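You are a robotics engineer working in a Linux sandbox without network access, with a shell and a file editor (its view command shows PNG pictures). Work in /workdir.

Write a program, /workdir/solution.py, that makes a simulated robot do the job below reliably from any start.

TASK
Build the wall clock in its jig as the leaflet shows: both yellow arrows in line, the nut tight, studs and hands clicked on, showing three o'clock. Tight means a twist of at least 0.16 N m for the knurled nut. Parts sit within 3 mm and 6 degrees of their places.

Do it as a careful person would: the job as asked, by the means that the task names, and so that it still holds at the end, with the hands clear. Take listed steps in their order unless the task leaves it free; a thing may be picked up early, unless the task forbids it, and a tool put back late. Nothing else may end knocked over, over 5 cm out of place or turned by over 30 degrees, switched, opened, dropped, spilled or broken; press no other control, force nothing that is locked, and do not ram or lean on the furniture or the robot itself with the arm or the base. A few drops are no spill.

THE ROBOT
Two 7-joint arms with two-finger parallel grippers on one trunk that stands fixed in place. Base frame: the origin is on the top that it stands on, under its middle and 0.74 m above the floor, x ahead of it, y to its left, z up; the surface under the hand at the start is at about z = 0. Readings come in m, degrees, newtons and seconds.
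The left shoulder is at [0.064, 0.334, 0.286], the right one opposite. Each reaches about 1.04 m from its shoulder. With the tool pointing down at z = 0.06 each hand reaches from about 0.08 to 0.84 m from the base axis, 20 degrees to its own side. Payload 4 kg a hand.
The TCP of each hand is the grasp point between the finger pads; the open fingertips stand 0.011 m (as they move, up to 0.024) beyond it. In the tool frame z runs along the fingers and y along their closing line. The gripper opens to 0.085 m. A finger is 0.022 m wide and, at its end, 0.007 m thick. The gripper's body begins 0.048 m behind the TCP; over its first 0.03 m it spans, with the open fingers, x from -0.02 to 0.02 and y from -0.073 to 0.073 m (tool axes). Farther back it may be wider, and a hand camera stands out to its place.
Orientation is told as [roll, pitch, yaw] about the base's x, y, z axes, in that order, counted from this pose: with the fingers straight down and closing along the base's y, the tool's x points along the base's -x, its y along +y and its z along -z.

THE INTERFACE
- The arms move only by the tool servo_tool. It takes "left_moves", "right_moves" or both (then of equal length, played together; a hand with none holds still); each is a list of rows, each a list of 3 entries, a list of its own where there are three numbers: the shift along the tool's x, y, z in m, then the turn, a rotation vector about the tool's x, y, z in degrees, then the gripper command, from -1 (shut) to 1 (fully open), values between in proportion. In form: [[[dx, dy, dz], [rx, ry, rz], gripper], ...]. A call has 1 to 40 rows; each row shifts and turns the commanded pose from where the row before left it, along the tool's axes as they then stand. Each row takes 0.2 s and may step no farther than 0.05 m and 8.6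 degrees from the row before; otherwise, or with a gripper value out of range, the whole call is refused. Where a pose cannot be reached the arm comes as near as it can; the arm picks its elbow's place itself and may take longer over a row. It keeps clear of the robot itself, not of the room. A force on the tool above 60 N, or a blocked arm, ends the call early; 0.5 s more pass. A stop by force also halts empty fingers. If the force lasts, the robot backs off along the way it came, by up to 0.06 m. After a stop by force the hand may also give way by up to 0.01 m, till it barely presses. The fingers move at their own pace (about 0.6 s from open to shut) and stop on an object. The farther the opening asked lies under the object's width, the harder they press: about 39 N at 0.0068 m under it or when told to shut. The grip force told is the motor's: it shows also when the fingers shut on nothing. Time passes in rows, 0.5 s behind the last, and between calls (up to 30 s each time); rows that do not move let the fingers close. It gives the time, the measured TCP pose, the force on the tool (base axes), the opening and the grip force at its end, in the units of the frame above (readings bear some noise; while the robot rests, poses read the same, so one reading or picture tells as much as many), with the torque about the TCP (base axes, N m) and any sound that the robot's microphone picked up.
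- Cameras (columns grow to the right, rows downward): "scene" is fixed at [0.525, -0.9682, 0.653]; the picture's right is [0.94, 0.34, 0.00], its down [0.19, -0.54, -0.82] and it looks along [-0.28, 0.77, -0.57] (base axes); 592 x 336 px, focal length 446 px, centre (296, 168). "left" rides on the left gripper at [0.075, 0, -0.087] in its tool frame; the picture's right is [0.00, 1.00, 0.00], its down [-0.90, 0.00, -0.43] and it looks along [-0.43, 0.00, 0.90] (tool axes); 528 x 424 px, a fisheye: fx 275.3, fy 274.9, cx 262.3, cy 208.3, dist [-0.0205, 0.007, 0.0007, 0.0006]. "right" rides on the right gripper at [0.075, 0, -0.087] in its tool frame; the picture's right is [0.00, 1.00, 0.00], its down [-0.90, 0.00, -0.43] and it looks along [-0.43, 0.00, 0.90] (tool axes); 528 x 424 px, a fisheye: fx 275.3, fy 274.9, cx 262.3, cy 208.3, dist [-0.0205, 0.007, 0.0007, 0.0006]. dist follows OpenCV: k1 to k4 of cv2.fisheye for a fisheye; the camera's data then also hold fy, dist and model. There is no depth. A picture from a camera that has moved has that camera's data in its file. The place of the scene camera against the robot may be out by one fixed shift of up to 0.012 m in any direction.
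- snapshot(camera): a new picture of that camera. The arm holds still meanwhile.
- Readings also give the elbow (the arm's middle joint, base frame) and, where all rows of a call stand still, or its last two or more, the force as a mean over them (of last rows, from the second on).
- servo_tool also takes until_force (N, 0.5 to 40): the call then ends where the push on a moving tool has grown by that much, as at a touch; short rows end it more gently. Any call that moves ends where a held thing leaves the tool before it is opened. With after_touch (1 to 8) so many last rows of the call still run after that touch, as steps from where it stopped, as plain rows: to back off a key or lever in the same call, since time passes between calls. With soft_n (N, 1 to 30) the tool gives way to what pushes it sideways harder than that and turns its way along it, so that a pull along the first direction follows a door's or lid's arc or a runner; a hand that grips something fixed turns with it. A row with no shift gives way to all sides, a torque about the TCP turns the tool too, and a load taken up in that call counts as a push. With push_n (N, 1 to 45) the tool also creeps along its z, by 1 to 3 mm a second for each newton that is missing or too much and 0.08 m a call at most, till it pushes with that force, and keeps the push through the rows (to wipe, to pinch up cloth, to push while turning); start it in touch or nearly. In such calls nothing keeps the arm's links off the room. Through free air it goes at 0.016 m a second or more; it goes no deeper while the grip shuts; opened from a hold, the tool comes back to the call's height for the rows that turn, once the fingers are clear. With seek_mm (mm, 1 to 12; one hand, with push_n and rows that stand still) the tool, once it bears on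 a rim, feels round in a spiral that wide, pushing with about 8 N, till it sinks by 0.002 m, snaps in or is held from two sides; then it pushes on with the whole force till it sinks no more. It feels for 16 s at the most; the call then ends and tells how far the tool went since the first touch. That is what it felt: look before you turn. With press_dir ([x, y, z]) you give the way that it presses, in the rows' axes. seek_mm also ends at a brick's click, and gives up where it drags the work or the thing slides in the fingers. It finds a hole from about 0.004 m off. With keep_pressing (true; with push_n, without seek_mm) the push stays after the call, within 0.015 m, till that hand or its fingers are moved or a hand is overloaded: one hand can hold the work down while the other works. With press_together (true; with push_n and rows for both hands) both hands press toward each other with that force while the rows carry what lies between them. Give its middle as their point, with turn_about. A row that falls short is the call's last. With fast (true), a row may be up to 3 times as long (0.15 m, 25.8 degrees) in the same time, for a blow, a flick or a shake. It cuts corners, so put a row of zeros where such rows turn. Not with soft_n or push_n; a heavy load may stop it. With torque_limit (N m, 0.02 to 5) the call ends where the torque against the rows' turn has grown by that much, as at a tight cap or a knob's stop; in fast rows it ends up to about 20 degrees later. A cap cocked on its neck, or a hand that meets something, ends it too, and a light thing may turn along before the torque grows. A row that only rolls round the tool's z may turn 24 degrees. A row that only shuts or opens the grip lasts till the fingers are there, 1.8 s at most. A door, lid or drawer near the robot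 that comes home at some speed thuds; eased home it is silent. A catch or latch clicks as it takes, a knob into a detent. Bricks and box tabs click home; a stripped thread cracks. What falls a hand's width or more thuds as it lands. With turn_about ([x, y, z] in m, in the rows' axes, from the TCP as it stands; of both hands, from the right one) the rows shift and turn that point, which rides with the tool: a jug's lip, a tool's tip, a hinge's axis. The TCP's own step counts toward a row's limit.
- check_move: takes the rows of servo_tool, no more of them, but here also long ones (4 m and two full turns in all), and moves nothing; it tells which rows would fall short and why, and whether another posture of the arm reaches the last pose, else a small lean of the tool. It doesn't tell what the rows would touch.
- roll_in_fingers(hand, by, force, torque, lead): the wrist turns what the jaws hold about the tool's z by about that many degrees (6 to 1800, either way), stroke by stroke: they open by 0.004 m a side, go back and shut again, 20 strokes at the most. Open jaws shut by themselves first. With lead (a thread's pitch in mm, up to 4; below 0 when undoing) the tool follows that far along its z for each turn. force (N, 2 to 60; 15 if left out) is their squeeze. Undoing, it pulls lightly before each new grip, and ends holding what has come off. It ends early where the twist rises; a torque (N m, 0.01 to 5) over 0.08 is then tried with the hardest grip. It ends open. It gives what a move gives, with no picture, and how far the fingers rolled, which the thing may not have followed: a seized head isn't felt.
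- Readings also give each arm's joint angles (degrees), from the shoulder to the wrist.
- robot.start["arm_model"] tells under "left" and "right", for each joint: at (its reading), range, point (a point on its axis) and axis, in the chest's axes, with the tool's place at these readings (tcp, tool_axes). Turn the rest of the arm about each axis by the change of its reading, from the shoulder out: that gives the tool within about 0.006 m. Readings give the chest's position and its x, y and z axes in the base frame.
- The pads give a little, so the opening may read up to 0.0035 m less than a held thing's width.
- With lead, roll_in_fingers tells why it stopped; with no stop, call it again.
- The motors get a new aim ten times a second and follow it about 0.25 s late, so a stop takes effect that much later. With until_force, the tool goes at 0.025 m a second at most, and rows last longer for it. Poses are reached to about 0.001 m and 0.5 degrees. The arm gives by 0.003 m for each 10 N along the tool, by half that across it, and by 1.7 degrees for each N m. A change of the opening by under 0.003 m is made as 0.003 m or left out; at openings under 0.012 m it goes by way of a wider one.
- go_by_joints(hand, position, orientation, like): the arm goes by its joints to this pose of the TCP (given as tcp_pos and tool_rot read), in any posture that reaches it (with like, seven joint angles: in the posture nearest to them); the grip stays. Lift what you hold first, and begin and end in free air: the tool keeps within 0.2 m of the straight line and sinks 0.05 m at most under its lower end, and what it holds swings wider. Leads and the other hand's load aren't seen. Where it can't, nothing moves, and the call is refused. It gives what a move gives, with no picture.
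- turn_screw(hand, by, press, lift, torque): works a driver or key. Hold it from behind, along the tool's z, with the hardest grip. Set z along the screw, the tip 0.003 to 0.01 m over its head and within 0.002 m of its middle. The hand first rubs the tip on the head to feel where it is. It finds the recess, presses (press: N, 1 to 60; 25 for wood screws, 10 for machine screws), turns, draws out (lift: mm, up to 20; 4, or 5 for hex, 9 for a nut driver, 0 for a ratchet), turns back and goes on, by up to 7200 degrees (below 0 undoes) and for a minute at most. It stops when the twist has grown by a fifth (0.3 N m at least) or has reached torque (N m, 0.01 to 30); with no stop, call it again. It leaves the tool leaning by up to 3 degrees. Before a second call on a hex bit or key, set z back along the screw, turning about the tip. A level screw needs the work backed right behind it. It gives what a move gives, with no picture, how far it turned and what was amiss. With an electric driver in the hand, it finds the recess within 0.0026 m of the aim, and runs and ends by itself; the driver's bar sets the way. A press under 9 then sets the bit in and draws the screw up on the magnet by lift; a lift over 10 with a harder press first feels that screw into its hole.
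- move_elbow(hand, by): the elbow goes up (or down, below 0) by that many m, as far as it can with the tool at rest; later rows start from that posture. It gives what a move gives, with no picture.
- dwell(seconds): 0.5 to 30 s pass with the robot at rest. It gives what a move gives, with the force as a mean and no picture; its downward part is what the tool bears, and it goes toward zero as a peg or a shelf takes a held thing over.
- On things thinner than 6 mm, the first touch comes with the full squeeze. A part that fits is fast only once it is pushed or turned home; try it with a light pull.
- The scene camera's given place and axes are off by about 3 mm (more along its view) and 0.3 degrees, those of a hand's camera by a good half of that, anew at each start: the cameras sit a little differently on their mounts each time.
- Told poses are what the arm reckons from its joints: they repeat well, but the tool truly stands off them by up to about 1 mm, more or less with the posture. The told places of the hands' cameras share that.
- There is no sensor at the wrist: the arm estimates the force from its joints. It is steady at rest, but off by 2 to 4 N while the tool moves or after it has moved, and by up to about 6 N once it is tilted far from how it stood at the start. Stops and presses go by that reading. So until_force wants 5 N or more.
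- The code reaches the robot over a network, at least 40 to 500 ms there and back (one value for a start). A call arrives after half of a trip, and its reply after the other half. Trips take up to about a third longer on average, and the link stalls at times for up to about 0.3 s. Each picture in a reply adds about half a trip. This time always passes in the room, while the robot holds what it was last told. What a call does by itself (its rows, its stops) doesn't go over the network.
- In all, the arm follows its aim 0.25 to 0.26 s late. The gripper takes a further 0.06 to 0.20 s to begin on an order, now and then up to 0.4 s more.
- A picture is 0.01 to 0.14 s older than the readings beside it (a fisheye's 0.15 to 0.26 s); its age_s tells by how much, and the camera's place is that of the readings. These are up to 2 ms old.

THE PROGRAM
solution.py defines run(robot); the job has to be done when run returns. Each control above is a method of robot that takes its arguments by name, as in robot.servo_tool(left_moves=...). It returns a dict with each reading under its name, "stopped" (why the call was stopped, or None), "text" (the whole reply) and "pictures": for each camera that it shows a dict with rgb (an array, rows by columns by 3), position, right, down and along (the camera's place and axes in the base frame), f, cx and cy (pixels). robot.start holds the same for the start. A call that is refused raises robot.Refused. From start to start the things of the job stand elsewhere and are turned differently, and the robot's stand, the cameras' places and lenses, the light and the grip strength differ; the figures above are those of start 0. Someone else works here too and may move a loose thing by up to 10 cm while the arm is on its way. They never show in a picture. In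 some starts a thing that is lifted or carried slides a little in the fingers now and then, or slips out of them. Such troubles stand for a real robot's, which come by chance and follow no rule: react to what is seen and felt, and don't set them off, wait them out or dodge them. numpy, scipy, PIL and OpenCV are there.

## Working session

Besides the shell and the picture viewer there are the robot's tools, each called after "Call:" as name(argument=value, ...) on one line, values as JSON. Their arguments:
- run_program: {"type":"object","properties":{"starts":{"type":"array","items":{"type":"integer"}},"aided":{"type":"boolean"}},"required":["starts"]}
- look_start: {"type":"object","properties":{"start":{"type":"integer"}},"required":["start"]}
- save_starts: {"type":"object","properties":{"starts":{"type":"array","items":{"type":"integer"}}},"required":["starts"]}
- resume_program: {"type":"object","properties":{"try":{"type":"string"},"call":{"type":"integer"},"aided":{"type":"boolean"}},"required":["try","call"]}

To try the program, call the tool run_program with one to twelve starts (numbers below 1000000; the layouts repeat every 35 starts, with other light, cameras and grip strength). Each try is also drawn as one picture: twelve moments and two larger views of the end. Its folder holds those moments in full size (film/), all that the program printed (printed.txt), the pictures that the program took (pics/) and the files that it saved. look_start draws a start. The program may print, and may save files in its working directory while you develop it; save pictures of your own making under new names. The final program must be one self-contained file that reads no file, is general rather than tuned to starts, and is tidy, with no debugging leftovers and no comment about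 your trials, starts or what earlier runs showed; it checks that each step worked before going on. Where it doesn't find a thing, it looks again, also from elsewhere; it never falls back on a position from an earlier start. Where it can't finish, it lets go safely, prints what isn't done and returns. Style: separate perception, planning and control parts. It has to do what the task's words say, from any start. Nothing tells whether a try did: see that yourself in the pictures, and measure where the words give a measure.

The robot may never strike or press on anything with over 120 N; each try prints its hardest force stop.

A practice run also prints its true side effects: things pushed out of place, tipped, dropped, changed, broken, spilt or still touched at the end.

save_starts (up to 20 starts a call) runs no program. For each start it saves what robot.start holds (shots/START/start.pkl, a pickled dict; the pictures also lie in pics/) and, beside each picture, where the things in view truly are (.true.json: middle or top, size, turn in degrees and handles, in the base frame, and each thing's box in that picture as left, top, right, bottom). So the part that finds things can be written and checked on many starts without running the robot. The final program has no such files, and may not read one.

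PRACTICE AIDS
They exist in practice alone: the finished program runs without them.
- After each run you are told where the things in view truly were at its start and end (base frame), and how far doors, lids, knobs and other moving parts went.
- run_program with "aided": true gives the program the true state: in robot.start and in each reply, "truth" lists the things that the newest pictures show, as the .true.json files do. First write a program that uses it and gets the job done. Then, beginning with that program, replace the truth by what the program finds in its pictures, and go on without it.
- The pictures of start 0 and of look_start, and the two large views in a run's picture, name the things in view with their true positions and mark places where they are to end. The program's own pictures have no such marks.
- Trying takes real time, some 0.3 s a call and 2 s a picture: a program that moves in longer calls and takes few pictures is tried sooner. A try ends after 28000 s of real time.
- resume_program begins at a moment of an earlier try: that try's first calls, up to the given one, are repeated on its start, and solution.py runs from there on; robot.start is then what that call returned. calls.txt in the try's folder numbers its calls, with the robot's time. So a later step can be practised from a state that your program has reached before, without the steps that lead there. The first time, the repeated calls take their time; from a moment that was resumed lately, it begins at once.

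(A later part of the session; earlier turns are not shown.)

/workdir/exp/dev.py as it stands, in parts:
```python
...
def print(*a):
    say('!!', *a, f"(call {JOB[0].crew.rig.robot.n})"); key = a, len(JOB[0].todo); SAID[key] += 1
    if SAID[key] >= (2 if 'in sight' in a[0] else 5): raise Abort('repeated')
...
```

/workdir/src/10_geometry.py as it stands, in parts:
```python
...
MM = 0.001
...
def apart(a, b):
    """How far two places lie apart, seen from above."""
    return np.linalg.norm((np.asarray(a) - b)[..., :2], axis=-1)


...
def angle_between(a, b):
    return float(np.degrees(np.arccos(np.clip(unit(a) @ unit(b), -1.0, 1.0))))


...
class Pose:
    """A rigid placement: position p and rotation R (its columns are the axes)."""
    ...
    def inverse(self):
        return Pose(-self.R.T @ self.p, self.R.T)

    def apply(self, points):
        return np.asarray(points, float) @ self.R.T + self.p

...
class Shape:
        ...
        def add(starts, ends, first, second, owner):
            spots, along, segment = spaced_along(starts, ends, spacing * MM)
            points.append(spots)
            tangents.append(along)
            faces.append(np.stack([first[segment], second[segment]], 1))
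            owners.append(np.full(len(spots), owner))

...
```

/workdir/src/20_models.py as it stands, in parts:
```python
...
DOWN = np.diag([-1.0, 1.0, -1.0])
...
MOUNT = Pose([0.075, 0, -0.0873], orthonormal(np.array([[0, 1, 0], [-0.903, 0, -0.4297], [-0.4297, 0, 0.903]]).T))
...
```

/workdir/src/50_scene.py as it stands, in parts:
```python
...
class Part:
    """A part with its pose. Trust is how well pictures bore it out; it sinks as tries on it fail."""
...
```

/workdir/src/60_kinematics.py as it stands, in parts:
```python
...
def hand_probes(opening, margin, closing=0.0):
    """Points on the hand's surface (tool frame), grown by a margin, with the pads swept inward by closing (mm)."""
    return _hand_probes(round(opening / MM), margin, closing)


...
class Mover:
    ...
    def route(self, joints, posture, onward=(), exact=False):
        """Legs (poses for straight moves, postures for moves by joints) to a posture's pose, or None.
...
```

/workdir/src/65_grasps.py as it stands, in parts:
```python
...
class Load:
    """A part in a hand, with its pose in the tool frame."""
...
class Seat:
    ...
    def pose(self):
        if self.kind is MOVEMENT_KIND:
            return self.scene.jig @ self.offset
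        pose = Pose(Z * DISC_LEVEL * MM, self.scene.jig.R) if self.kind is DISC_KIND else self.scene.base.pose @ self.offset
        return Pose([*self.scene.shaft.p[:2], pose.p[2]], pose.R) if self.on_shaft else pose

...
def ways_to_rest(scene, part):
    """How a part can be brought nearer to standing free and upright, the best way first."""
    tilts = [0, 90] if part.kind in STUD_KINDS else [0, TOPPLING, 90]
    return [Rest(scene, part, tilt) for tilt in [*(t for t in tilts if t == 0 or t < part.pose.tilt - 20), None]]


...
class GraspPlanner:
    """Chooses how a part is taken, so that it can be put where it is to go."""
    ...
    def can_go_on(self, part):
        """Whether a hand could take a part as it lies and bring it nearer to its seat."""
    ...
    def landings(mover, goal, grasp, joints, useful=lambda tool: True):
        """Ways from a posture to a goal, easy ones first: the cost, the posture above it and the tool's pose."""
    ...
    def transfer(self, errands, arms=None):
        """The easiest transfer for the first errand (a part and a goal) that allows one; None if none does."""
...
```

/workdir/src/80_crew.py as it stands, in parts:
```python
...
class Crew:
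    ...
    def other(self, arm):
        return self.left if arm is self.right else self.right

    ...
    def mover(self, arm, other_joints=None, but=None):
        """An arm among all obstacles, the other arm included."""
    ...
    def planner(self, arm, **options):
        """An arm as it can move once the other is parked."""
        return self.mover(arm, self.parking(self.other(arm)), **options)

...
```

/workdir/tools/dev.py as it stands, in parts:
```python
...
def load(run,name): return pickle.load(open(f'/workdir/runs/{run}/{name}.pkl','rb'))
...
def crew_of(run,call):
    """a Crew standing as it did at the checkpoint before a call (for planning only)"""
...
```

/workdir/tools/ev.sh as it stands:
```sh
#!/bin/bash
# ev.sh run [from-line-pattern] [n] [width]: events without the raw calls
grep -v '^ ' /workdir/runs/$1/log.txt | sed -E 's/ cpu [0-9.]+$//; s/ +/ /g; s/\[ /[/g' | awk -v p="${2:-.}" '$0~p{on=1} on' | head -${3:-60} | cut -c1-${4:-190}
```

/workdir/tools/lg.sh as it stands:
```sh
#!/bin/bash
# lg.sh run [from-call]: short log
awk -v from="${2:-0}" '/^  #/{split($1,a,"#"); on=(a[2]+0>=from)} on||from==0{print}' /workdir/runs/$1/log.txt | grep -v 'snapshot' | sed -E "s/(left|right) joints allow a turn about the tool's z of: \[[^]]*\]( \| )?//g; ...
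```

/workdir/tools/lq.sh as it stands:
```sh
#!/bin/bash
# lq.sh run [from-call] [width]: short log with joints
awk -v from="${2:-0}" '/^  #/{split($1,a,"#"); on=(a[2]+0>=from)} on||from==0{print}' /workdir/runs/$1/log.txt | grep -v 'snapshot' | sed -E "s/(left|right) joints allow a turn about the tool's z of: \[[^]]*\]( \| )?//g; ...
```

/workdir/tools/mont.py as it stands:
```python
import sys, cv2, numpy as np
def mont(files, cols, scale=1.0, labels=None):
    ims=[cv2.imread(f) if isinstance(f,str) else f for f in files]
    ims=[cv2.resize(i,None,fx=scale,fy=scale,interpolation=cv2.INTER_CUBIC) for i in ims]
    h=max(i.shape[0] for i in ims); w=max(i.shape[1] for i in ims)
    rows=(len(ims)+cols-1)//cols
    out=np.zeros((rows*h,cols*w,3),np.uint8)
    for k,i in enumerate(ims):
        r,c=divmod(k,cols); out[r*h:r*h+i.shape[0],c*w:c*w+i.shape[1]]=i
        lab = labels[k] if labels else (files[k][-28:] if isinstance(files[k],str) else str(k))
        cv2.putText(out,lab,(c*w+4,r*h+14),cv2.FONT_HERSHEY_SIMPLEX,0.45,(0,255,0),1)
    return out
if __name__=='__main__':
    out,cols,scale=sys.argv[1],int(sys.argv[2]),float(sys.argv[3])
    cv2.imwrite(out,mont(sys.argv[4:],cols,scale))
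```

```bash
cd /workdir && tools/ev.sh 026_start20 "stud at 1 " 30; tools/lg.sh 026_start20 385 260 | head -40; grep -a "^  #40[0-3]" runs/026_start20/log.txt | cut -c1-300
```

```text
== stud at 1 t=889 call 396
> move white stud@[-95. -72.2 6.1] tilt 90 yaw -129.6 tr 0.64 -> rest 0 right cost 5.5 slant 45 spare 6.0 w 11.8
> confirm v0400 True white stud@[-92.5 -69.6 6.1] tilt 90 yaw -127.0 tr 0.64
!! Setback: go_by_joints was refused: it found no way there; nothing moved. (call 404)
!! Setback: go_by_joints was refused: it found no way there; nothing moved. (call 405)
!! Setback: go_by_joints was refused: it found no way there; nothing moved. (call 406)
!! Setback: go_by_joints was refused: it found no way there; nothing moved. (call 407)
!! Setback: go_by_joints was refused: it found no way there; nothing moved. (call 407)
!! ABORT repeated
!! END 908.7 cpu 94.284289899 MB 173
> confirm v0385 True gold stud@[181.2 11.1 6.5] tilt 0 yaw -86.0 tr 0.56 cpu 0.1
 #386 {} t=873.1 r n=1 p=[444.4 5.9 77.7] r=[0.1, 0.1, 65.6] F=[1.2, -1.6, 0.4] w=0.0293 g=0.1 
 #387 {'until_force': 8.0} t=876.7 r n=15 p=[444.5 7. 33.4] r=[0.1, 0.1, 65.6] F=[0.6, -1.3, 1.3] w=0.0293 g=0.0 
 #388 {} t=877.8 r n=1 p=[444.5 6.9 33.3] r=[0.1, 0.1, 65.6] F=[0.5, -1.3, 1.4] w=0.0176 g=39.1 
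 #389 {} t=878.8 r n=2 p=[444.3 6.1 82.6] r=[0.0, 0.0, 65.7] F=[0.4, -0.1, 0.2] w=0.0176 g=38.9 
 #390 {} t=881.1 r n=8 p=[270.4 -75.3 127.9] r=[-0.1, -0.2, 89.8] F=[-0.3, -1.1, 0.1] w=0.0176 g=38.9 
 #391 dwell {'seconds': 0.5} t=882.2 
> load v0392 gold stud score 0.48 shift [0. 0.2 0.1] turn [-0. 0.3 -0.2]
> refit v0392 True disc@[-0.5 0.7 52.1] tilt 0 yaw 0.4 tr 1.00 cpu 0.1
 #393 {} t=884.0 r n=3 p=[269.4 -76.6 101.9] r=[0.0, -0.1, 89.7] F=[0.0, -0.8, 1.3] w=0.0176 g=39.1 
 #394 {'until_force': 18.0} t=886.7 r n=14 p=[270.6 -76.1 92.1] r=[-0.1, -0.1, 89.7] F=[-0.3, -0.9, 2.3] w=0.0176 g=38.9 STOP10
 TEXT heard: snap | STOP10
 #395 {} t=888.0 r n=1 p=[270.6 -76.1 92.1] r=[-0.1, -0.1, 89.7] F=[-0.4, -1.0, 1.1] w=0.0293 g=0.1 
 #396 {} t=889.2 r n=3 p=[269.9 -77. 137.1] r=[-0.1, -0.2, 89.7] F=[0.4, -0.5, -0.1] w=0.0293 g=0.0 
== stud at 1 t=889 call 396
> move white stud@[-95. -72.2 6.1] tilt 90 yaw -129.6 tr 0.64 -> rest 0 right cost 5.5 slant 45 spare 6.0 w 11.8
 #397 {} t=891.7 r n=1 p=[269.8 -76.9 136.6] r=[-0.1, -0.1, 89.7] F=[0.5, -0.6, 0.0] w=0.0239 g=0.0 
 #398 {} t=895.9 r n=13 p=[ 311.3 -297.3 56.6] r=[0.0, -45.0, 95.3] F=[1.1, -1.4, 2.1] w=0.0244 g=0.0 
 #399 dwell {'seconds': 0.5} t=897.0 
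> confirm v0400 True white stud@[-92.5 -69.6 6.1] tilt 90 yaw -127.0 tr 0.64 cpu 0.2
 #401 {} t=898.3 r n=1 p=[ 314.4 -294.3 57.3] r=[-0.1, -44.9, 97.9] F=[0.3, -2.1, 1.6] w=0.0244 g=0.0 
 #402 {'until_force': 8.0} t=901.9 r n=15 p=[ 309.4 -262.1 25.9] r=[-0.1, -44.9, 97.9] F=[1.5, -1.4, 1.6] w=0.0239 g=0.0 
 #403 {} t=903.1 r n=1 p=[ 310.3 -262.6 25.9] r=[-0.1, -44.9, 97.9] F=[1.2, -1.3, 1.2] w=0.0125 g=38.7 
 #404 {} t=904.2 r n=2 p=[ 309.8 -263. 75.8] r=[0.0, -44.9, 97.8] F=[1.6, -0.4, 0.7] w=0.0125 g=38.9 
 REFUSED go_by_joints it found no way there; nothing moved
!! Setback: go_by_joints was refused: it found no way there; nothing moved. (call 404)
 #405 {} t=905.7 r n=2 p=[ 310.1 -262.8 105.5] r=[-0.1, -44.9, 97.9] F=[1.4, -0.7, 0.8] w=0.0125 g=38.3 
 REFUSED go_by_joints it found no way there; nothing moved
!! Setback: go_by_joints was refused: it found no way there; nothing moved. (call 405)
 #406 {} t=907.2 r n=2 p=[ 310. -262.8 136. ] r=[-0.1, -44.9, 97.9] F=[1.5, -1.1, 0.7] w=0.0125 g=39.0 
 REFUSED go_by_joints it found no way there; nothing moved
!! Setback: go_by_joints was refused: it found no way there; nothing moved. (call 406)
 #407 {} t=908.7 r n=2 p=[ 310.1 -263.2 165.3] r=[-0.1, -44.9, 97.9] F=[1.6, -0.4, 1.6] w=0.0125 g=38.9 
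 REFUSED go_by_joints it found no way there; nothing moved
!! Setback: go_by_joints was refused: it found no way there; nothing moved. (call 407)
 REFUSED go_by_joints it found no way there; nothing moved
!! Setback: go_by_joints was refused: it found no way there; nothing moved. (call 407)
!! ABORT repeated
!! END 908.7 cpu 94.284289899 MB 173
 #408 go_by_joints {} t=914.9 r n=0 p=[ 293.4 -133.6 202.1] r=[0.2, 0.1, -171.9] F=[0.1, -0.9, 0.0] w=0.0125 g=38.5 
  #400 snapshot {'camera': 'right'} t=None 
  #401 servo_tool {} t=898.3 r n=1 p=[ 314.4 -294.3   57.3] r=[-0.1, -44.9, 97.9] F=[0.3, -2.1, 1.6] w=0.0244 g=0.0 q=[-56  50 -32 127 -18  38 -37] 
  #402 servo_tool {'until_force': 8.0} t=901.9 r n=15 p=[ 309.4 -262.1   25.9] r=[-0.1, -44.9, 97.9] F=[1.5, -1.4, 1.6] w=0.0239 g=0.0 q=[-52  56 -33 130 -21  27 -36] 
  #403 servo_tool {} t=903.1 r n=1 p=[ 310.3 -262.6   25.9] r=[-0.1, -44.9, 97.9] F=[1.2, -1.3, 1.2] w=0.0125 g=38.7 q=[-52  56 -33 130 -21  27 -36] 
```

```bash
cd /workdir && cat src/70_control.py && sed -n '/^class Mover/,$p' src/60_kinematics.py
```

```text
# ======================================================================================
# Control
# ======================================================================================

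class Setback(Exception):
    """A step didn't work out and may be tried again; weight is how many tries that counts for."""

    weight = 1


class NotFound(Setback):
    """A part wasn't seen in a search of the whole bench."""

    weight = 6


class NoWay(Setback):
    """No free route was found; nothing has moved."""


class Rig:
    """The link to the robot, with its newest readings."""

    def __init__(self, robot):
        self.robot, self.readings = robot, dict(robot.start)

    def call(self, control, **arguments):
        try:
            reply = getattr(self.robot, control)(**arguments)
        except self.robot.Refused as refusal:
            raise Setback(f"{control} was refused: {refusal}") from None
        self.readings.update(reply)
        return reply


class Arm:
    """One arm with its gripper and camera. Its aim is the commanded pose, to which rows are added."""

    MAX_ROWS = 40
    TOUCH = 6.0

    def __init__(self, rig, hand):
        self.rig, self.hand = rig, hand
        self.chain = Chain(rig.readings, hand)
        self.grip = FULL_OPENING
        self.load = None
        picture = View(rig.readings["pictures"][hand])
        self.mount = self.pose.inverse() @ picture.camera
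        self.aim = self.pose

    def _reading(self, name):
        return np.array(self.rig.readings[f"{self.hand}_{name}"], float)

    @property
    def pose(self):
        angles = Rotation.from_euler("xyz", self._reading("tool_rot"), degrees=True)
        return Pose(self._reading("tcp_pos"), angles.as_matrix() @ DOWN)

    @property
    def joints(self):
        return self._reading("joint angles")

    @property
    def opening(self):
        return float(self._reading("width"))

    @property
    def is_laden(self):
        return self._reading("gripper_force") > 3.0 and self.opening > 1 * MM

    def holds(self, width):
        """Whether the fingers press on something of about this width."""
        return self.is_laden and abs(self.opening - width) < 4 * MM

    def look(self):
        """A picture, taken once the arm has come to rest."""
        self.rig.call("dwell", seconds=0.5)
        picture = self.rig.call("snapshot", camera=self.hand)["pictures"][self.hand]
        return View(picture, self.pose @ self.mount, self.pose, self.opening)

    def still(self, count=1):
        return [[[0.0] * 3, [0.0] * 3, float(np.clip(2 * self.grip / FULL_OPENING - 1, -1, 1))]] * count

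    def rows(self, start, goal, count):
        """Rows for a straight move in so many equal steps."""
        swing = turn_vector(start.R.T @ goal.R) / count
        return [[(start.toward(goal, i / count).R.T @ (goal.p - start.p) / count).tolist(), swing.tolist(),
                 self.still()[0][2]] for i in range(count)]

    def note_aim(self, aim=None):
        """Notes the commanded pose after a move, drawn toward the measured one; that stands in if it's unknown."""
        known = aim is not None and aim.gap(self.pose)[0] < 2.5 * MM and aim.gap(self.pose)[1] < 1.5
        self.aim = aim.toward(self.pose, 0.25) if known else self.pose

    def play(self, rows, **options):
        """Sends rows; tells why the arm was stopped, if it was."""
        for first in range(0, len(rows), self.MAX_ROWS):
            moves = {f"{self.hand}_moves": rows[first:first + self.MAX_ROWS]}
            stopped = self.rig.call("servo_tool", **moves, **options)["stopped"]
            if stopped:
                return stopped
        return None

    def move(self, goals, step, **options):
        """Moves straight through poses; tells why the arm was stopped, if it was."""
        rows, start, here = [], self.aim, self.aim
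        for goal in goals:
            distance, angle = here.gap(goal)
            if distance > 0.05 * MM or angle > 0.05:
                rows += self.still(1 if rows else 0) + self.rows(here, goal, int(max(distance / step, angle / 8.0)) + 1)
                start, here = here, goal
        stopped = self.play(rows, **options)
        way = here.p - start.p
        self.note_aim(start.toward(here, (self.pose.p - start.p) @ way / (way @ way + 1e-12)) if stopped else here)
        if options and not stopped:
            self.aim = here
        return stopped

    def glide(self, *goals, step=0.035):
        """Moves straight through free air."""
        stopped = self.move(goals, step)
        if stopped or self.pose.gap(goals[-1])[0] > 5 * MM:
            raise Setback(f"the {self.hand} arm didn't get through: {stopped or 'out of reach'}")

    def feel(self, goal, force=TOUCH, step=0.003):
        """Moves slowly toward a goal; tells whether the tool met something on the way."""
        return self.move([goal], step, until_force=force) is not None

    def seek(self, force, radius):
        """Pushes down and feels round for a hole."""
        self.play(self.still(2), push_n=force, seek_mm=radius, press_dir=(self.pose.R.T @ -Z).tolist())
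        self.note_aim()

    def roll(self, angle, torque, lead):
        """Turns what is between the fingers; tells whether the twist rose to the torque."""
        reply = self.rig.call("roll_in_fingers", hand=self.hand, by=angle, force=15, torque=torque, lead=lead)
        self.grip = self.opening
        self.note_aim()
        return "twist" in (reply["stopped"] or "")

    def swing(self, joints):
        """Goes to a posture by the joints."""
        goal = self.chain.forward(joints)[0]
        angles = Rotation.from_matrix(goal.R @ DOWN).as_euler("xyz", degrees=True)
        stopped = self.rig.call("go_by_joints", hand=self.hand, position=goal.p.tolist(),
                                orientation=angles.tolist(), like=joints.tolist())["stopped"]
        self.note_aim(goal)
        if stopped:
            raise Setback(f"the {self.hand} arm didn't get through: {stopped}")

    def follow(self, legs):
        """Goes along a route of poses and postures."""
        for straight, group in itertools.groupby(legs, lambda leg: isinstance(leg, Pose)):
            if not straight:
                for joints in group:
                    self.swing(joints)
                continue
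            goals = list(group)
            if any(self.pose.gap(goal)[0] > 2.5 * MM or self.pose.gap(goal)[1] > 1.5 for goal in goals):
                self.glide(*goals)

    def set_grip(self, opening):
        self.grip = opening
        self.play(self.still())
class Mover:
    """An arm with its hand and load among obstacles."""

    LINK_RADIUS, LINK_MARGIN = 0.054, 0.008
    TRAVEL_MARGIN = 0.008
    STRIDE = np.array([3.0, 3.0, 4.0, 4.0, 8.0, 8.0, 10.0])

    def __init__(self, chain, bodies, probes):
        self.chain, self.bodies, self.probes = chain, bodies, probes
        self.column = upright([chain.shoulder - Z * 0.09, chain.shoulder + Z * 0.06], 75)

    def hand_fits(self, tool, margin=0.0, probes=None):
        return not touches(tool.apply(self.probes if probes is None else probes), [*self.bodies, self.column], margin)

    def hand_passes(self, tools, margin, probes=None):
        """Whether the hand fits all along a straight move through some poses."""
        between = (first.toward(second, share) for first, second in zip(tools, tools[1:])
                   for share in np.linspace(0.0, 1.0, int(first.gap(second)[0] / 0.012) + 2)[1:-1])
        return all(self.hand_fits(tool, margin, probes) for tool in itertools.chain(tools, between))

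    def links_fit(self, joints, margin=LINK_MARGIN):
        return not touches(self.chain.limbs(joints)[1], self.bodies, self.LINK_RADIUS + margin)

    def fits(self, joints):
        return self.links_fit(joints) and self.hand_fits(self.chain.forward(joints)[0], self.TRAVEL_MARGIN)

    def can_go_on(self, joints, onward, margin=LINK_MARGIN):
        trail = self.chain.follow(joints, onward)
        return trail is not None and all(self.links_fit(posture, margin) for posture in [joints, *trail])

    def posture_for(self, goal, onward=()):
        """A free posture at the goal from which the tool can move on through further poses."""
        for joints in itertools.islice(self.chain.postures(goal), 6):
            if self.can_go_on(joints, onward):
                return joints
        return None

    def _sweep(self, joints, target):
        """The legs and postures of a move by joints, cut up so that the tool keeps near its line."""
        count = int(np.abs(target - joints).max() / 5.0) + 2
        trail = list(np.linspace(joints, target, count + 1))
        places = np.array([self.chain.forward(posture)[0].p for posture in trail])
        stray = np.linalg.norm(places - np.linspace(places[0], places[-1], len(places)), axis=1).max()
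        if stray < 0.15 and places[:, 2].min() > min(places[0, 2], places[-1, 2]) - 0.035:
            return [target], trail[1:]
        (first_legs, first), (last_legs, last) = (self._sweep(*ends) for ends in (
            (joints, trail[count // 2]), (trail[count // 2], target)))
        return first_legs + last_legs, first + last

    def _trace(self, joints, stops):
        """Checks a way through poses (straight moves) and postures (moves by joints)."""
        legs, trail = [], [joints]
        for stop in stops:
            if isinstance(stop, Pose):
                new_legs, part = [stop], self.chain.follow(trail[-1], [stop])
            else:
                new_legs, part = self._sweep(trail[-1], stop)
            if part is None:
                return None, None
            legs, trail = legs + new_legs, trail + part
        return legs, trail

    def _is_clear(self, joints, ends, extra=0.0):
        """Whether a posture on a route is clear of everything, with room to spare away from the route's ends."""
        tool = self.chain.forward(joints)[0]
        room = min(self.TRAVEL_MARGIN + extra, np.linalg.norm(ends - tool.p, axis=1).min() / 8)
        return self.links_fit(joints, extra) and self.hand_fits(tool, room)

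    def _strides(self, joints, target, ends):
        """The postures on the direct way of the joints to a target, as far as it is clear."""
        steps = np.linspace(joints, target, int(np.abs((target - joints) / self.STRIDE).max()) + 2)[1:]
        return list(itertools.takewhile(lambda step: self._is_clear(step, ends, 0.002), steps))

    def _explore(self, start, goal, ends, chance):
        """Postures that link two others, found by growing a tree of clear moves from each; None if they don't meet."""
        anchors = np.array([start, goal, *(self.chain.tucked(end[0], end[6]) for end in (start, goal))])
        low, high = (self.chain.limits + [JOINT_MARGIN, -JOINT_MARGIN]).T
        trees = [[[start]], [[goal]]]

        def grow(tree, target):
            path = min(tree, key=lambda path: np.linalg.norm((path[-1] - target) / self.STRIDE))
            steps = self._strides(path[-1], target, ends)
            tree += [path + [step] for step in steps[::-3]]
            return path + steps[-1:]

        def linked(first, second):
            return any(np.allclose(step, second) for step in self._strides(first, second, ends)[-1:])

        for round_ in range(200):
            target = chance.dirichlet([0.5] * 4) @ anchors + chance.normal(0, 30, 7)
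            first = grow(trees[round_ % 2], np.clip(target, low, high))
            second = grow(trees[1 - round_ % 2], first[-1])
            if np.allclose(first[-1], second[-1]):
                path, kept = (first + second[-2::-1])[::-1 if round_ % 2 else 1], [0]
                while kept[-1] < len(path) - 1:
                    shortcuts = (i for i in range(len(path) - 1, kept[-1], -1) if linked(path[kept[-1]], path[i]))
                    kept.append(next(shortcuts, kept[-1] + 1))
                return [path[i] for i in kept[1:]]
        return None

    def route(self, joints, posture, onward=(), exact=False):
        """Legs (poses for straight moves, postures for moves by joints) to a posture's pose, or None.

        Unless exact, the arm may arrive in another posture that serves as well.
        """
        here, goal = self.chain.forward(joints)[0], self.chain.forward(posture)[0]
        ends = np.array([here.p, goal.p])

        def above(pose, height):
            return pose.raised(max(0.0, height - pose.p[2]))

        def climbs(start, pose):
            trails = [self.chain.follow(start, [above(pose, height)]) for height in (0.0, *CRUISE_HEIGHTS)]
            return [(self.chain.forward(trail[-1])[0], trail[-1]) for trail in trails
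                    if trail and all(self._is_clear(step, ends) for step in trail[1:])]

        def ways():
            for height in () if exact else (0.0, *CRUISE_HEIGHTS[:2]):
                yield [above(here, height), above(goal, height), goal]
            pairs = sorted(itertools.product(climbs(joints, here), climbs(posture, goal)),
                           key=lambda pair: pair[0][0].p[2] + pair[1][0].p[2])
            tucked = [self.chain.tucked(end[0], end[6]) for end in (joints, posture)]
            for via, ((rise, _), (_, fall)) in itertools.product(([], tucked[1:], tucked[:1], tucked), pairs):
                yield [rise, *via, fall, goal]
            chance = np.random.default_rng(0)
            for (rise, risen), (_, fall) in pairs[:1] + pairs[-2:]:
                via = self._explore(risen, fall, ends, chance)
                if via:
                    yield [rise, *via, goal]

        for stops in ways():
            legs, trail = self._trace(joints, stops)
            if (trail and self.chain.strain(trail[-1]) < self.chain.strain(posture) + 0.5
                    and self.can_go_on(trail[-1], onward, 0.002) and all(self._is_clear(step, ends) for step in trail[2:])):
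                return legs
        return None
```

```bash
cd /workdir && sed -n '1,/^class Mover/p' src/60_kinematics.py; grep -ah "REFUSED" runs/*/log.txt | sort | uniq -c; grep -ah "go_by_joints" runs/02[3-6]*/log.txt | grep -av REFUSED | grep -av '^!!' | wc -l
```

```text
# ======================================================================================
# Planning: kinematics, clearance and routes
# ======================================================================================

JOINT_MARGIN = 3.0
SWING_TO_MAST, REARMOST = 112.0, -0.06
CRUISE_HEIGHTS = (0.15, 0.25, 0.36)
SIGHT = np.array([-np.sin(np.radians(13.0)), 0.0, np.cos(np.radians(13.0))])


def tool_down(camera_side, lean=0.0):
    """The tool's axes with the fingers down, leaning toward the side on which the camera rides."""
    return turn(Z, camera_side + 180.0) @ DOWN @ turn(Y, lean)


def viewpoint(target, distance, axes):
    """The tool's pose from which its camera sees a target clear of the fingers."""
    return Pose(target - axes @ (MOUNT.p + distance * SIGHT), axes)


class Chain:
    """The joints of one arm (degrees), from the shoulder to the wrist."""

    def __init__(self, start, hand):
        model = start["arm_model"][hand]
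        chest = Pose(start["chest position"], orthonormal(np.array(start["chest axes"], float).T))
        self.limits = np.array(model["range"], float)
        self.limits[0, 1] = min(self.limits[0, 1], SWING_TO_MAST)
        self._anchor(chest @ Pose(model["tcp"], orthonormal(np.array(model["tool_axes"], float).T)),
                     chest.apply(model["point"]), unit(np.array(model["axis"], float) @ chest.R.T))
        self._anchor(*self.forward(-np.array(model["at"], float)))
        self.shoulder = np.r_[self.points[0, :2], self.points[1, 2]]
        self.upper, self.lower = np.diff(self.points[1::2, 2])
        self.wrist_to_tool = self.tool.p[2] - self.points[5, 2]
        self.senses = np.sign(self.axes.sum(1))

    def _anchor(self, tool, points, axes):
        self.tool, self.points, self.axes = tool, points, axes
        self.spin = np.cross(np.eye(3)[None], axes[:, None])
        self.spin_twice = self.spin @ self.spin

    def forward(self, joints):
        """The tool's pose, a point on each joint's axis, and these axes."""
        angles = np.radians(joints)[:, None, None]
        steps = np.eye(3) + np.sin(angles) * self.spin + (1 - np.cos(angles)) * self.spin_twice
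        rotation, shift = np.eye(3), np.zeros(3)
        points, axes = np.empty((7, 3)), np.empty((7, 3))
        for i, step in enumerate(steps):
            points[i], axes[i] = rotation @ self.points[i] + shift, rotation @ self.axes[i]
            rotation = rotation @ step
            shift = points[i] - rotation @ self.points[i]
        return Pose(shift, rotation) @ self.tool, points, axes

    def margin(self, joints):
        return float(np.minimum(joints - self.limits[:, 0], self.limits[:, 1] - joints).min())

    def track(self, joints, goal, margin=JOINT_MARGIN):
        """The joints that reach a near goal with the least motion, as the arm does it; else None."""
        for _ in range(12):
            tool, points, axes = self.forward(joints)
            swing = goal.R @ tool.R.T
            error = np.r_[goal.p - tool.p, 0.15 * (swing - swing.T)[(2, 0, 1), (1, 2, 0)]]
            if np.linalg.norm(error) < 0.3 * MM:
                return joints if self.margin(joints) >= margin else None
            jacobian = np.vstack([np.cross(axes, tool.p - points).T, 0.3 * axes.T])
            step = np.degrees(jacobian.T @ np.linalg.solve(jacobian @ jacobian.T + 1e-5 * np.eye(6), error))
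            joints = joints + step * min(1.0, 15.0 / np.abs(step).max())
        return None

    def follow(self, joints, goals):
        """The postures along straight tool moves through the goals; None if the arm can't follow."""
        trail, here = [], self.forward(joints)[0]
        margin = JOINT_MARGIN if self.margin(joints) >= JOINT_MARGIN else self.margin(joints) - 2.0
        for goal in goals:
            distance, angle = here.gap(goal)
            count = int(max(distance / 0.025, angle / 10.0)) + 1
            for share in np.arange(1, count + 1) / count:
                before, joints = joints, self.track(joints, here.toward(goal, share), margin)
                if joints is None or np.abs(joints - before).max() > 25.0:
                    return None
                trail.append(joints)
            here = goal
        return trail

    def _rough_postures(self, goal, swivel):
        reach = goal.p - goal.axis * self.wrist_to_tool - self.shoulder
        cosine = (reach @ reach - self.upper ** 2 - self.lower ** 2) / (2 * self.upper * self.lower)
        if abs(cosine) >= 1.0:
            return
        elbow = np.degrees(np.arccos(cosine))
        folded = turn(Z, swivel) @ (self.upper * Z + self.lower * turn(Y, elbow) @ Z)
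        ahead = reach[0] ** 2 + reach[1] ** 2 - folded[1] ** 2
        if ahead <= 0.0:
            return
        lean = np.degrees(np.arctan2(np.sqrt(ahead), reach[2]) - np.arctan2(folded[0], folded[2]))
        base = wrap(heading(reach) - heading([np.sqrt(ahead), folded[1]]))
        forearm = turn(Z, base) @ turn(Y, lean) @ turn(Z, swivel) @ turn(Y, elbow)
        wrist = forearm.T @ goal.R @ self.tool.R.T
        bend = angle_between(wrist[:, 2], Z)
        for sense in (1.0, -1.0):
            roll = heading(sense * wrist[:, 2])
            spin = heading((turn(Y, -sense * bend) @ turn(Z, -roll) @ wrist)[:, 0])
            yield np.array([base, lean, swivel, elbow, roll, sense * bend, spin]) * self.senses

    def strain(self, joints):
        """How awkward a posture is: twisted limbs and joints near their stops."""
        room = np.minimum(joints - self.limits[:, 0], self.limits[:, 1] - joints)
        return float((joints[2] / 60) ** 2 + (joints[4] / 130) ** 2 + (np.maximum(0.0, 1 - room / 20) ** 2).sum() * 2)

    def effort(self, joints, posture):
        """What it costs to go from one posture into another."""
        return self.strain(posture) + float(np.abs(posture - joints).max()) / 150.0

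    def postures(self, goal, swivels=(0, 25, -25, 50, -50, 75, -75)):
        """Postures that put the tool at the goal, the easiest first."""
        rough = [joints for swivel in swivels for joints in self._rough_postures(goal, swivel)
                 if self.margin(joints) > 0.0]
        for joints in sorted(rough, key=self.strain):
            exact = self.track(joints, goal)
            if exact is not None:
                yield exact

    @staticmethod
    def tucked(base, spin):
        """A posture with the hand high and drawn in."""
        return np.array([base, -25.0, 0.0, 68.0, 0.0, 108.0, np.clip(spin, -160.0, 160.0)])

    def limbs(self, joints):
        """The tool's pose and points along the middle of the arm's links."""
        tool, points, _ = self.forward(joints)
        corners = np.array([points[1], points[3], points[5], tool.p - tool.axis * 0.19])
        shares = np.linspace(0.0, 1.0, 9)[1:, None, None]
        return tool, (corners[:-1] + (corners[1:] - corners[:-1]) * shares).reshape(-1, 3)

    def bodies(self, joints, radius=56):
        """The arm as an obstacle."""
        tool, points, _ = self.forward(joints)
        corners = [points[1], points[3], points[5], tool.p - tool.axis * 0.15]
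        return [*(upright(pair, radius) for pair in zip(corners, corners[1:])), (hand_bulk(), tool)]


@functools.lru_cache(maxsize=None)
def hand_bulk():
    return Shape(finger_solids(FULL_OPENING, 42, 10) + palm_solids(FULL_OPENING, 15), spacing=500)


@functools.lru_cache(maxsize=None)
def _hand_probes(opening_mm, margin, closing):
    opening = opening_mm * MM
    fingers = [solid.skin(3 if solid.high > 0 else 8) for solid in finger_solids(opening, closing, margin)]
    return np.vstack(fingers + [solid.skin(14) for solid in palm_solids(opening, margin + 3)])


def hand_probes(opening, margin, closing=0.0):
    """Points on the hand's surface (tool frame), grown by a margin, with the pads swept inward by closing (mm)."""
    return _hand_probes(round(opening / MM), margin, closing)


def touches(points, bodies, radius=0.0):
    """Whether any point comes within the radius of any body (shape, pose)."""
    middle = points.mean(0)
    spread = np.linalg.norm(points - middle, axis=1).max() + radius
    for shape, pose in bodies:
        centre = pose.local(middle)
        if (centre < shape.low - spread).any() or (centre > shape.high + spread).any():
            continue
        local = pose.local(points)
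        near = local[((local > shape.low - radius) & (local < shape.high + radius)).all(1)]
        if len(near) and shape.distance(near).min() < radius:
            return True
    return False


class Mover:
     26   REFUSED go_by_joints it found no way there; nothing moved
1669
```

```bash
cd /workdir && cat > /tmp/r1.py <<'EOF'
exec(open('/workdir/tools/dev.py').read())
import re
for run,c0,c1 in (('026_start20',396,404),('026_start0',None,864),('026_start1',None,554),('026_start14',None,456),('026_start4',None,562),('026_start10',None,411)):
    cr=crew_of(run,c1); sc=cr.scene; c0=sc.saved['call']; cr=crew_of(run,c0); sc=cr.scene
    L=open(f'/workdir/runs/{run}/log.txt').read(); mv=[l for l in L.split('\n') if l.startswith('> move')][-1]; print(run,mv)
    pos=np.array(re.search(r'@\[(.*?)\]',mv)[1].split(),float)*MM
    part=min(sc.loose,key=lambda p:apart(p.pose.p,sc.jig.apply(pos)))
    pl=GraspPlanner(cr); errands=[(part,r) for r in ways_to_rest(sc,part)]
    t=pl.transfer(errands); print(t.arm.hand,t.cost,t.grasp.slant,np.round(t.posture),t.goal.tilt)
    cr=crew_of(run,c1); arm=getattr(cr,t.arm.hand); sc2=cr.scene; cr.scene=sc; sc.loose.remove(part)
    cr.parked.add(cr.other(arm)); arm.load=Load(part.kind,t.grasp,t.grasp.tool.inverse())
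    pl=GraspPlanner(cr); goal=t.goal
    def useful(tool): return pl.can_go_on(Part(arm.load.kind, tool @ arm.load.pose))
    q=cr.planner(arm),goal,arm.load.grasp,arm.joints
    print('  now',np.round(arm.joints))
    for c,posture,tool in itertools.islice(pl.landings(*q,useful),3):
        legs=cr.mover(arm).route(arm.joints,posture,[tool])
        print('  landing %.1f'%c,np.round(posture),np.round(tool.p*1000),'lean %.0f'%angle_between(tool.axis,-Z),'legs',legs and [np.round(l.p*1000) if isinstance(l,Pose) else np.round(l) for l in legs])
EOF
OMP_NUM_THREADS=1 python3 /tmp/r1.py
```

```text
Traceback (most recent call last):
  File "/tmp/r1.py", line 4, in <module>
    cr=crew_of(run,c1); sc=cr.scene; c0=sc.saved['call']; cr=crew_of(run,c0); sc=cr.scene
                                                             ~~~~~~~^^^^^^^^
  File "<string>", line 80, in crew_of
  File "<string>", line 57, in state
IndexError: list index out of range
```

```bash
cd /workdir && sed -i 's/for run,c0/for rn,c0/; s/crew_of(run,/crew_of(rn,/g; s/{run}/{rn}/; s/print(run,mv)/print(rn,mv)/' /tmp/r1.py && OMP_NUM_THREADS=1 python3 /tmp/r1.py
```

```text
026_start20 > move white stud@[-95.  -72.2   6.1] tilt 90 yaw -129.6 tr 0.64 -> rest 0 right cost 5.5 slant 45 spare 6.0 w 11.8
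right 5.47055543225317 45.00850569095324 [-35.  44.   0. 129. -46.  50.  -7.] 0
  now [-54.  48. -36. 131. -21.  35. -40.]
  landing 1.4 [-32.  50. -25. 114.  -4.  59. 151.] [ 289. -292.   26.] lean 45 legs [array([ 303., -260.,   76.]), array([-32.,  50., -25., 114.,  -4.,  59., 151.]), array([ 289., -292.,   61.])]
  landing 1.4 [-43.  48. -25. 122. -12.  50. 150.] [ 283. -296.   26.] lean 45 legs [array([ 303., -260.,   76.]), array([-43.,  48., -25., 122., -12.,  50., 150.]), array([ 283., -296.,   61.])]
  landing 1.5 [-21.  52. -25. 108.   3.  67. 154.] [ 292. -286.   26.] lean 45 legs [array([ 303., -260.,   76.]), array([-21.,  52., -25., 108.,   3.,  67., 154.]), array([ 292., -286.,   61.])]
026_start0 > move white stud@[-82.  128.5   5.9] tilt 90 yaw 135.8 tr 0.66 -> rest 0 left cost 6.4 slant 62 spare 6.0 w 11.8
left 6.094982244367266 61.8124775586029 [ 82.  43. -25. 108.  57.  56.  35.] 0
  now [ 79.  42. -25. 108.  57.  56.  37.]
  landing 2.2 [  93.   68.  -25.   81.   61.   98. -164.] [ 155. -106.   22.] lean 62 legs [array([161., -97.,  76.]), array([  93.,   68.,  -25.,   81.,   61.,   98., -164.]), array([ 155., -106.,   57.])]
  landing 3.3 [  83.   76.  -50.   88.  -90. -111.   17.] [ 153. -159.   22.] lean 62 legs [array([161., -97., 250.]), array([ 88.,   5., -57.,  54.,  20.,  57.,  33.]), array([ 80.,  -5., -35.,  69., -46.,  -5.,  11.]), array([  71.,  -14.,  -13.,   84., -112.,  -68.,  -12.]), array([  83.,   76.,  -50.,   88.,  -90., -111.,   17.]), array([ 153., -159.,   57.])]
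  landing 3.8 [  91.   77.  -50.   83.  -94. -113.   16.] [  93. -159.   22.] lean 62 legs [array([161., -97.,  76.]), array([ 53.,  13., -15., 103.,  -8.,  69.,  -1.]), array([ 62.,  37., -19.,  99., -36.,   7.,   5.]), array([ 71.,  60., -22.,  96., -63., -55.,  11.]), array([ 88.,  70., -34.,  96., -83., -98.,   1.]), array([  91.,   77.,  -50.,   83.,  -94., -113.,   16.]), array([  93., -159.,   57.])]
026_start1 > move white stud@[-246.1 -163.8    6. ] tilt 90 yaw 76.1 tr 0.39 -> rest 0 left cost 4.6 slant 30 spare 6.0 w 11.8
left 4.648638684926634 29.998482804558368 [ 85.  60.  -0. 101. -35. -43.  13.] 0
  now [ 88.  50.   7.  95. -45. -27.  24.]
  landing 0.9 [ 62.  77.  -0.  22. -30.  76. -96.] [ 278. -407.   28.] lean 30 legs [array([ 256., -396.,  141.]), array([ 62.,  77.,  -0.,  22., -30.,  76., -96.]), array([ 278., -407.,   63.])]
  landing 0.9 [  64.   65.   -0.   50.  -32.   52. -107.] [ 273. -403.   28.] lean 30 legs [array([ 256., -396.,  141.]), array([  64.,   65.,   -0.,   50.,  -32.,   52., -107.]), array([ 273., -403.,   63.])]
  landing 1.1 [  68.   59.   -0.   64.  -28.   34. -127.] [ 268. -401.   28.] lean 30 legs [array([ 256., -396.,  141.]), array([  68.,   59.,   -0.,   64.,  -28.,   34., -127.]), array([ 268., -401.,   63.])]
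026_start14 > move white stud@[-200.7 -137.7    6.1] tilt 90 yaw 92.4 tr 0.54 -> rest 0 left cost 4.6 slant 30 spare 6.0 w 11.8
left 4.631099710074731 29.99913227167244 [ 81.  63. -25. 105. -59. -70.  27.] 0
  now [ 79.  59. -23. 102. -60. -63.  32.]
  landing 0.9 [ 60.  60.  -0.  61. -35.  58. -81.] [ 255. -321.   28.] lean 30 legs [array([ 221., -317.,   74.]), array([ 48.,  21.,  22.,  78., -38.,  20., -75.]), array([ 60.,  60.,  -0.,  61., -35.,  58., -81.]), array([ 255., -321.,   63.])]
  landing 1.0 [ 60.  70.   0.  39. -30.  79. -72.] [ 258. -326.   28.] lean 30 legs [array([ 221., -317.,   74.]), array([ 48.,  23.,  21.,  73., -37.,  24., -68.]), array([ 60.,  70.,   0.,  39., -30.,  79., -72.]), array([ 258., -326.,   63.])]
  landing 1.3 [  73.   48.   -0.   92.  -18.   11. -156.] [ 239. -315.   28.] lean 30 legs [array([ 221., -317.,   74.]), array([  53.,   17.,   25.,   86.,  -36.,    8., -117.]), array([  73.,   48.,   -0.,   92.,  -18.,   11., -156.]), array([ 239., -315.,   63.])]
026_start4 > move white stud@[ -36.9 -342.     5.8] tilt 90 yaw 168.6 tr 0.46 -> rest 0 right cost 4.2 slant 62 spare 6.0 w 11.8
right 4.230567122118691 62.01036988263865 [-45.  38. -25. 121. -45.  13. -76.] 0
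  now [ -49.   40.  -35.  118.   -9.   12. -113.]
  landing 0.8 [  26.   76.   25.   54.   19.   96. -135.] [ 549. -379.   22.] lean 62 legs [array([ 525., -404.,   81.]), array([ 549., -379.,   57.]), array([ 549., -379.,   57.])]
  landing 1.8 [-34.  73.   0.  58. -40.  99. 147.] [ 542. -419.   22.] lean 62 legs [array([ 525., -404.,   81.]), array([-34.,  73.,   0.,  58., -40.,  99., 147.]), array([ 542., -419.,   57.])]
  landing 1.9 [-40.  65.   0.  81. -51.  82. 151.] [ 534. -419.   22.] lean 62 legs [array([ 525., -404.,  150.]), array([-40.,  65.,   0.,  81., -51.,  82., 151.]), array([ 534., -419.,   57.])]
026_start10 > move white stud@[ -17.3 -305.1    6.1] tilt 90 yaw -97.9 tr 0.42 -> rest 0 right cost 5.1 slant 62 spare 6.0 w 11.8
right 5.097276267588798 62.00437855664111 [-17.  56.   0.  70. -17.  78. -29.] 0
  now [ -7.  53.  16.  74. -28.  80. -21.]
  landing 1.2 [-29.  71.   0.  64. -44.  94. 146.] [ 558. -360.   22.] lean 62 legs [array([ 543., -369.,   82.]), array([ 558., -360.,   57.]), array([ 558., -360.,   57.])]
  landing 1.3 [-34.  63.   0.  86. -56.  77. 152.] [ 551. -360.   22.] lean 62 legs [array([ 543., -369.,   82.]), array([ 551., -360.,   57.]), array([ 551., -360.,   57.])]
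  landing 1.6 [-54.  62. -25. 107. -61.  46. 155.] [ 544. -357.   22.] lean 62 legs [array([ 543., -369.,   82.]), array([ 543., -357.,   57.]), array([ 543., -357.,   57.])]
```

```bash
cd /workdir && cat > /tmp/r2.py <<'EOF'
exec(open('/workdir/tools/dev.py').read())
import re
rows=[]
for f in sorted(glob.glob('/workdir/runs/02[1-6]*/log.txt')):
    prev={}
    for l in open(f,errors='ignore'):
        m=re.match(r'  #(\d+) (\w+) .*? ([lr]) n=\d+ p=\[(.*?)\] r=(\[.*?\]) .*w=([\d.]+) g=([\d.]+) q=\[(.*?)\]',l)
        if not m: continue
        p=np.array(m[4].split(),float)*MM; R=Rotation.from_euler('xyz',eval(m[5]),degrees=True).as_matrix()@DOWN; T=Pose(p,R); q=np.array(m[8].split(),float)
        if m[2]=='go_by_joints' and m[3] in prev:
            low=T.apply(hand_probes(0.012,0)); i=np.argsort(low[:,2]); palm=low[hand_probes(0.012,0)[:,2]<-0.03][:,2].min()
            rows.append((palm,f.split('/')[3],m[1],m[3],round(p[2]*1000),round(angle_between(T.axis,-Z)),round(T.apply(MOUNT.p)[2]*1000),float(m[7])>3,prev[m[3]].astype(int),q.astype(int)))
        prev[m[3]]=q
rows.sort(key=lambda r:r[0])
for r in rows[:14]: print('%.0f'%(r[0]*1000),*r[1:])
print()
for r in [r for r in rows if r[7]][:14]: print('%.0f'%(r[0]*1000),*r[1:])
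EOF
OMP_NUM_THREADS=1 python3 /tmp/r2.py; tools/lq.sh 026_start14 450 | grep -av snapshot | head -12 | cut -c1-200;  tools/lq.sh 026_start1 552 | grep -av snapshot | head -8 | cut -c1-200
```

```text
29 026_start14 450 l 45 60 153 False [ 62  40  -3  96 -43 -27 -30] [ 82  62 -23 105 -59 -68  26]
30 026_start1 547 l 45 60 154 False [ 42  18  -2  84 -15  32 -26] [ 86  60   0 101 -35 -43  12]
37 026_start14 399 l 57 45 65 False [ 44  21 -26  80  39 102  72] [ 87  66 -50  91  76  96  17]
38 025_start12 973 r 57 62 164 True [  6  49  29  89 -35  77 -10] [  24   74   25   58    8  103 -147]
68 026_start14 406 l 60 45 175 True [ 83  64 -50  92  75  96  19] [  94   62  -24   76   52   88 -156]
72 025_start6 240 r 64 20 155 False [-116   39   29  131  -24   53 -161] [ -50   32   15  127  -12   44 -101]
73 025_start1 180 r 69 31 179 False [  2 -25   0  68   1 108  46] [-30  40 -27 120 -23  34 153]
78 025_start6 91 r 69 19 139 False [ 28  36  18 100 -14  47 -59] [-58  36  -2 113  -6  50  48]
79 025_start9 45 l 64 35 178 False [ 68 -23 -25 126 -10  75  16] [ 20  41 -27 127   0  46 148]
79 025_start6 233 r 74 22 161 False [-42  40  13  84 -21  70 -37] [-91  39  16 106 -13  59 -95]
79 025_start18 150 r 64 35 179 False [-65   6  -8  99   6  79 150] [-145   39  -24  131   12   48  158]
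80 025_start6 234 r 65 35 179 False [-91  39  16 106 -13  59 -95] [-140   39   27  131   -8   48 -154]
83 025_start0 464 l 78 30 188 False [  36   16   -8   43   -3   95 -103] [  79   78   -1   17   31   86 -118]
85 026_start0 858 l 67 28 108 False [ 41   9 -13  88  28  82  20] [ 82  43 -25 108  57  56  34]

38 025_start12 973 r 57 62 164 True [  6  49  29  89 -35  77 -10] [  24   74   25   58    8  103 -147]
68 026_start14 406 l 60 45 175 True [ 83  64 -50  92  75  96  19] [  94   62  -24   76   52   88 -156]
90 025_start7 209 l 63 12 164 True [  70   59    2   53    6   78 -146] [  90   69   48   44  -40   90 -158]
91 025_start23 351 l 63 12 164 True [ 29  46 -43  86  22  56  62] [ 79  48   0  80 -14  54 109]
128 026_start0 390 l 104 11 177 True [  76   42  -50   89   73   90 -127] [  70   36  -36  109   25   34 -136]
129 026_start1 328 r 97 0 184 True [ 67  34  42 129  -9  20 -68] [  31   24    2  122   -1   34 -143]
130 026_start0 391 l 150 45 158 True [  70   36  -36  109   25   34 -136] [  60   30  -25  131  -22  -26 -152]
135 025_start2 246 l 103 0 190 True [ 80  45 -15  87  14  50 132] [ 61  36   0  96   0  48 -16]
160 026_start0 602 r 128 0 215 True [ 32  57  33  63 -29  68 -95] [  26   17    2  126   -1   37 -135]
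160 026_start4 511 l 128 0 216 True [  69   75   -1   16    1   89 -125] [  63   32    1   99   -1   49 -131]
177 025_start1 293 l 150 12 220 True [ 59  43 -32 100  19  55 -41] [ 59  32  -4  95   9  42 157]
178 025_start0 559 r 150 8 246 True [ 21  13 -22 126  13  36 -24] [ -8  42 -93 133  40  60  95]
182 026_start10 364 l 150 0 237 True [ 26  58 -36  65  33  67  56] [57 47 -2 64  2 69 81]
183 026_start4 253 l 150 0 238 True [ 73  38  -4  99   4  43 -38] [ 44  41 -29  82  21  62 148]
 #450 go_by_joints {} t=1077.7 l n=0 p=[ 198.9 -291.3 44.8] r=[-0.4, 60.2, 136.9] F=[4.3, -0.5, -2.4] w=0.0241 g=0.0 q=[ 82 62 -23 105 -59 -68 26] 
 #451 dwell {'seconds': 0.5} t=1079.1 
> confirm v0452 True white stud@[-200.1 -136.6 6.1] tilt 90 yaw 92.3 tr 0.54 cpu 0.2
 #453 {} t=1080.9 l n=1 p=[ 199.1 -290.2 44.4] r=[-0.4, 60.1, 137.0] F=[4.5, -0.5, -1.2] w=0.0241 g=0.1 q=[ 82 62 -23 105 -59 -68 26] 
 #454 {'until_force': 8.0} t=1084.7 l n=15 p=[ 227.9 -316.5 22.1] r=[-0.1, 59.9, 137.0] F=[3.5, 0.5, -0.5] w=0.0241 g=0.2 q=[ 80 66 -21 100 -56 -64 27] 
 #455 {} t=1086.0 l n=1 p=[ 227.6 -316.3 22. ] r=[-0.1, 59.9, 137.0] F=[3.4, 0.5, -0.5] w=0.0125 g=42.8 q=[ 80 66 -21 100 -56 -64 27] 
 #456 {} t=1087.2 l n=2 p=[ 228. -316.1 72.7] r=[0.0, 59.8, 137.1] F=[4.9, 0.2, -2.0] w=0.0125 g=42.7 q=[ 79 59 -23 102 -60 -63 32] 
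 REFUSED go_by_joints it found no way there; nothing moved
!! Setback: go_by_joints was refused: it found no way there; nothing moved. (call 456)
 #457 {} t=1089.4 l n=2 p=[ 227.4 -316.6 102.3] r=[0.0, 59.8, 137.1] F=[4.6, -1.6, -2.2] w=0.0125 g=42.6 q=[ 78 56 -23 102 -63 -62 35] 
 REFUSED go_by_joints it found no way there; nothing moved
!! Setback: go_by_joints was refused: it found no way there; nothing moved. (call 457)
 #552 {} t=1392.1 l n=1 p=[ 254.7 -400.5 22.2] r=[0.2, 59.9, 122.0] F=[-4.4, 3.3, -0.1] w=0.0124 g=33.0 q=[ 85 65 2 92 -36 -39 14] 
 #553 {} t=1393.5 l n=2 p=[ 254.7 -400.3 72.8] r=[0.1, 59.8, 122.0] F=[-2.3, 4.5, 1.4] w=0.0124 g=33.3 q=[ 86 58 3 94 -39 -35 17] 
 #554 {} t=1395.7 l n=3 p=[ 254.8 -400.3 149.9] r=[0.1, 59.9, 121.9] F=[-2.6, 2.1, -0.6] w=0.0124 g=33.0 q=[ 88 50 7 95 -45 -27 24] 
 REFUSED go_by_joints it found no way there; nothing moved
!! Setback: go_by_joints was refused: it found no way there; nothing moved. (call 554)
 #555 {} t=1397.5 l n=2 p=[ 254.1 -400.5 180.8] r=[0.2, 59.9, 122.0] F=[-1.9, 2.5, -1.0] w=0.0124 g=32.9 q=[ 90 46 10 94 -50 -23 28] 
 REFUSED go_by_joints it found no way there; nothing moved
!! Setback: go_by_joints was refused: it found no way there; nothing moved. (call 555)
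```

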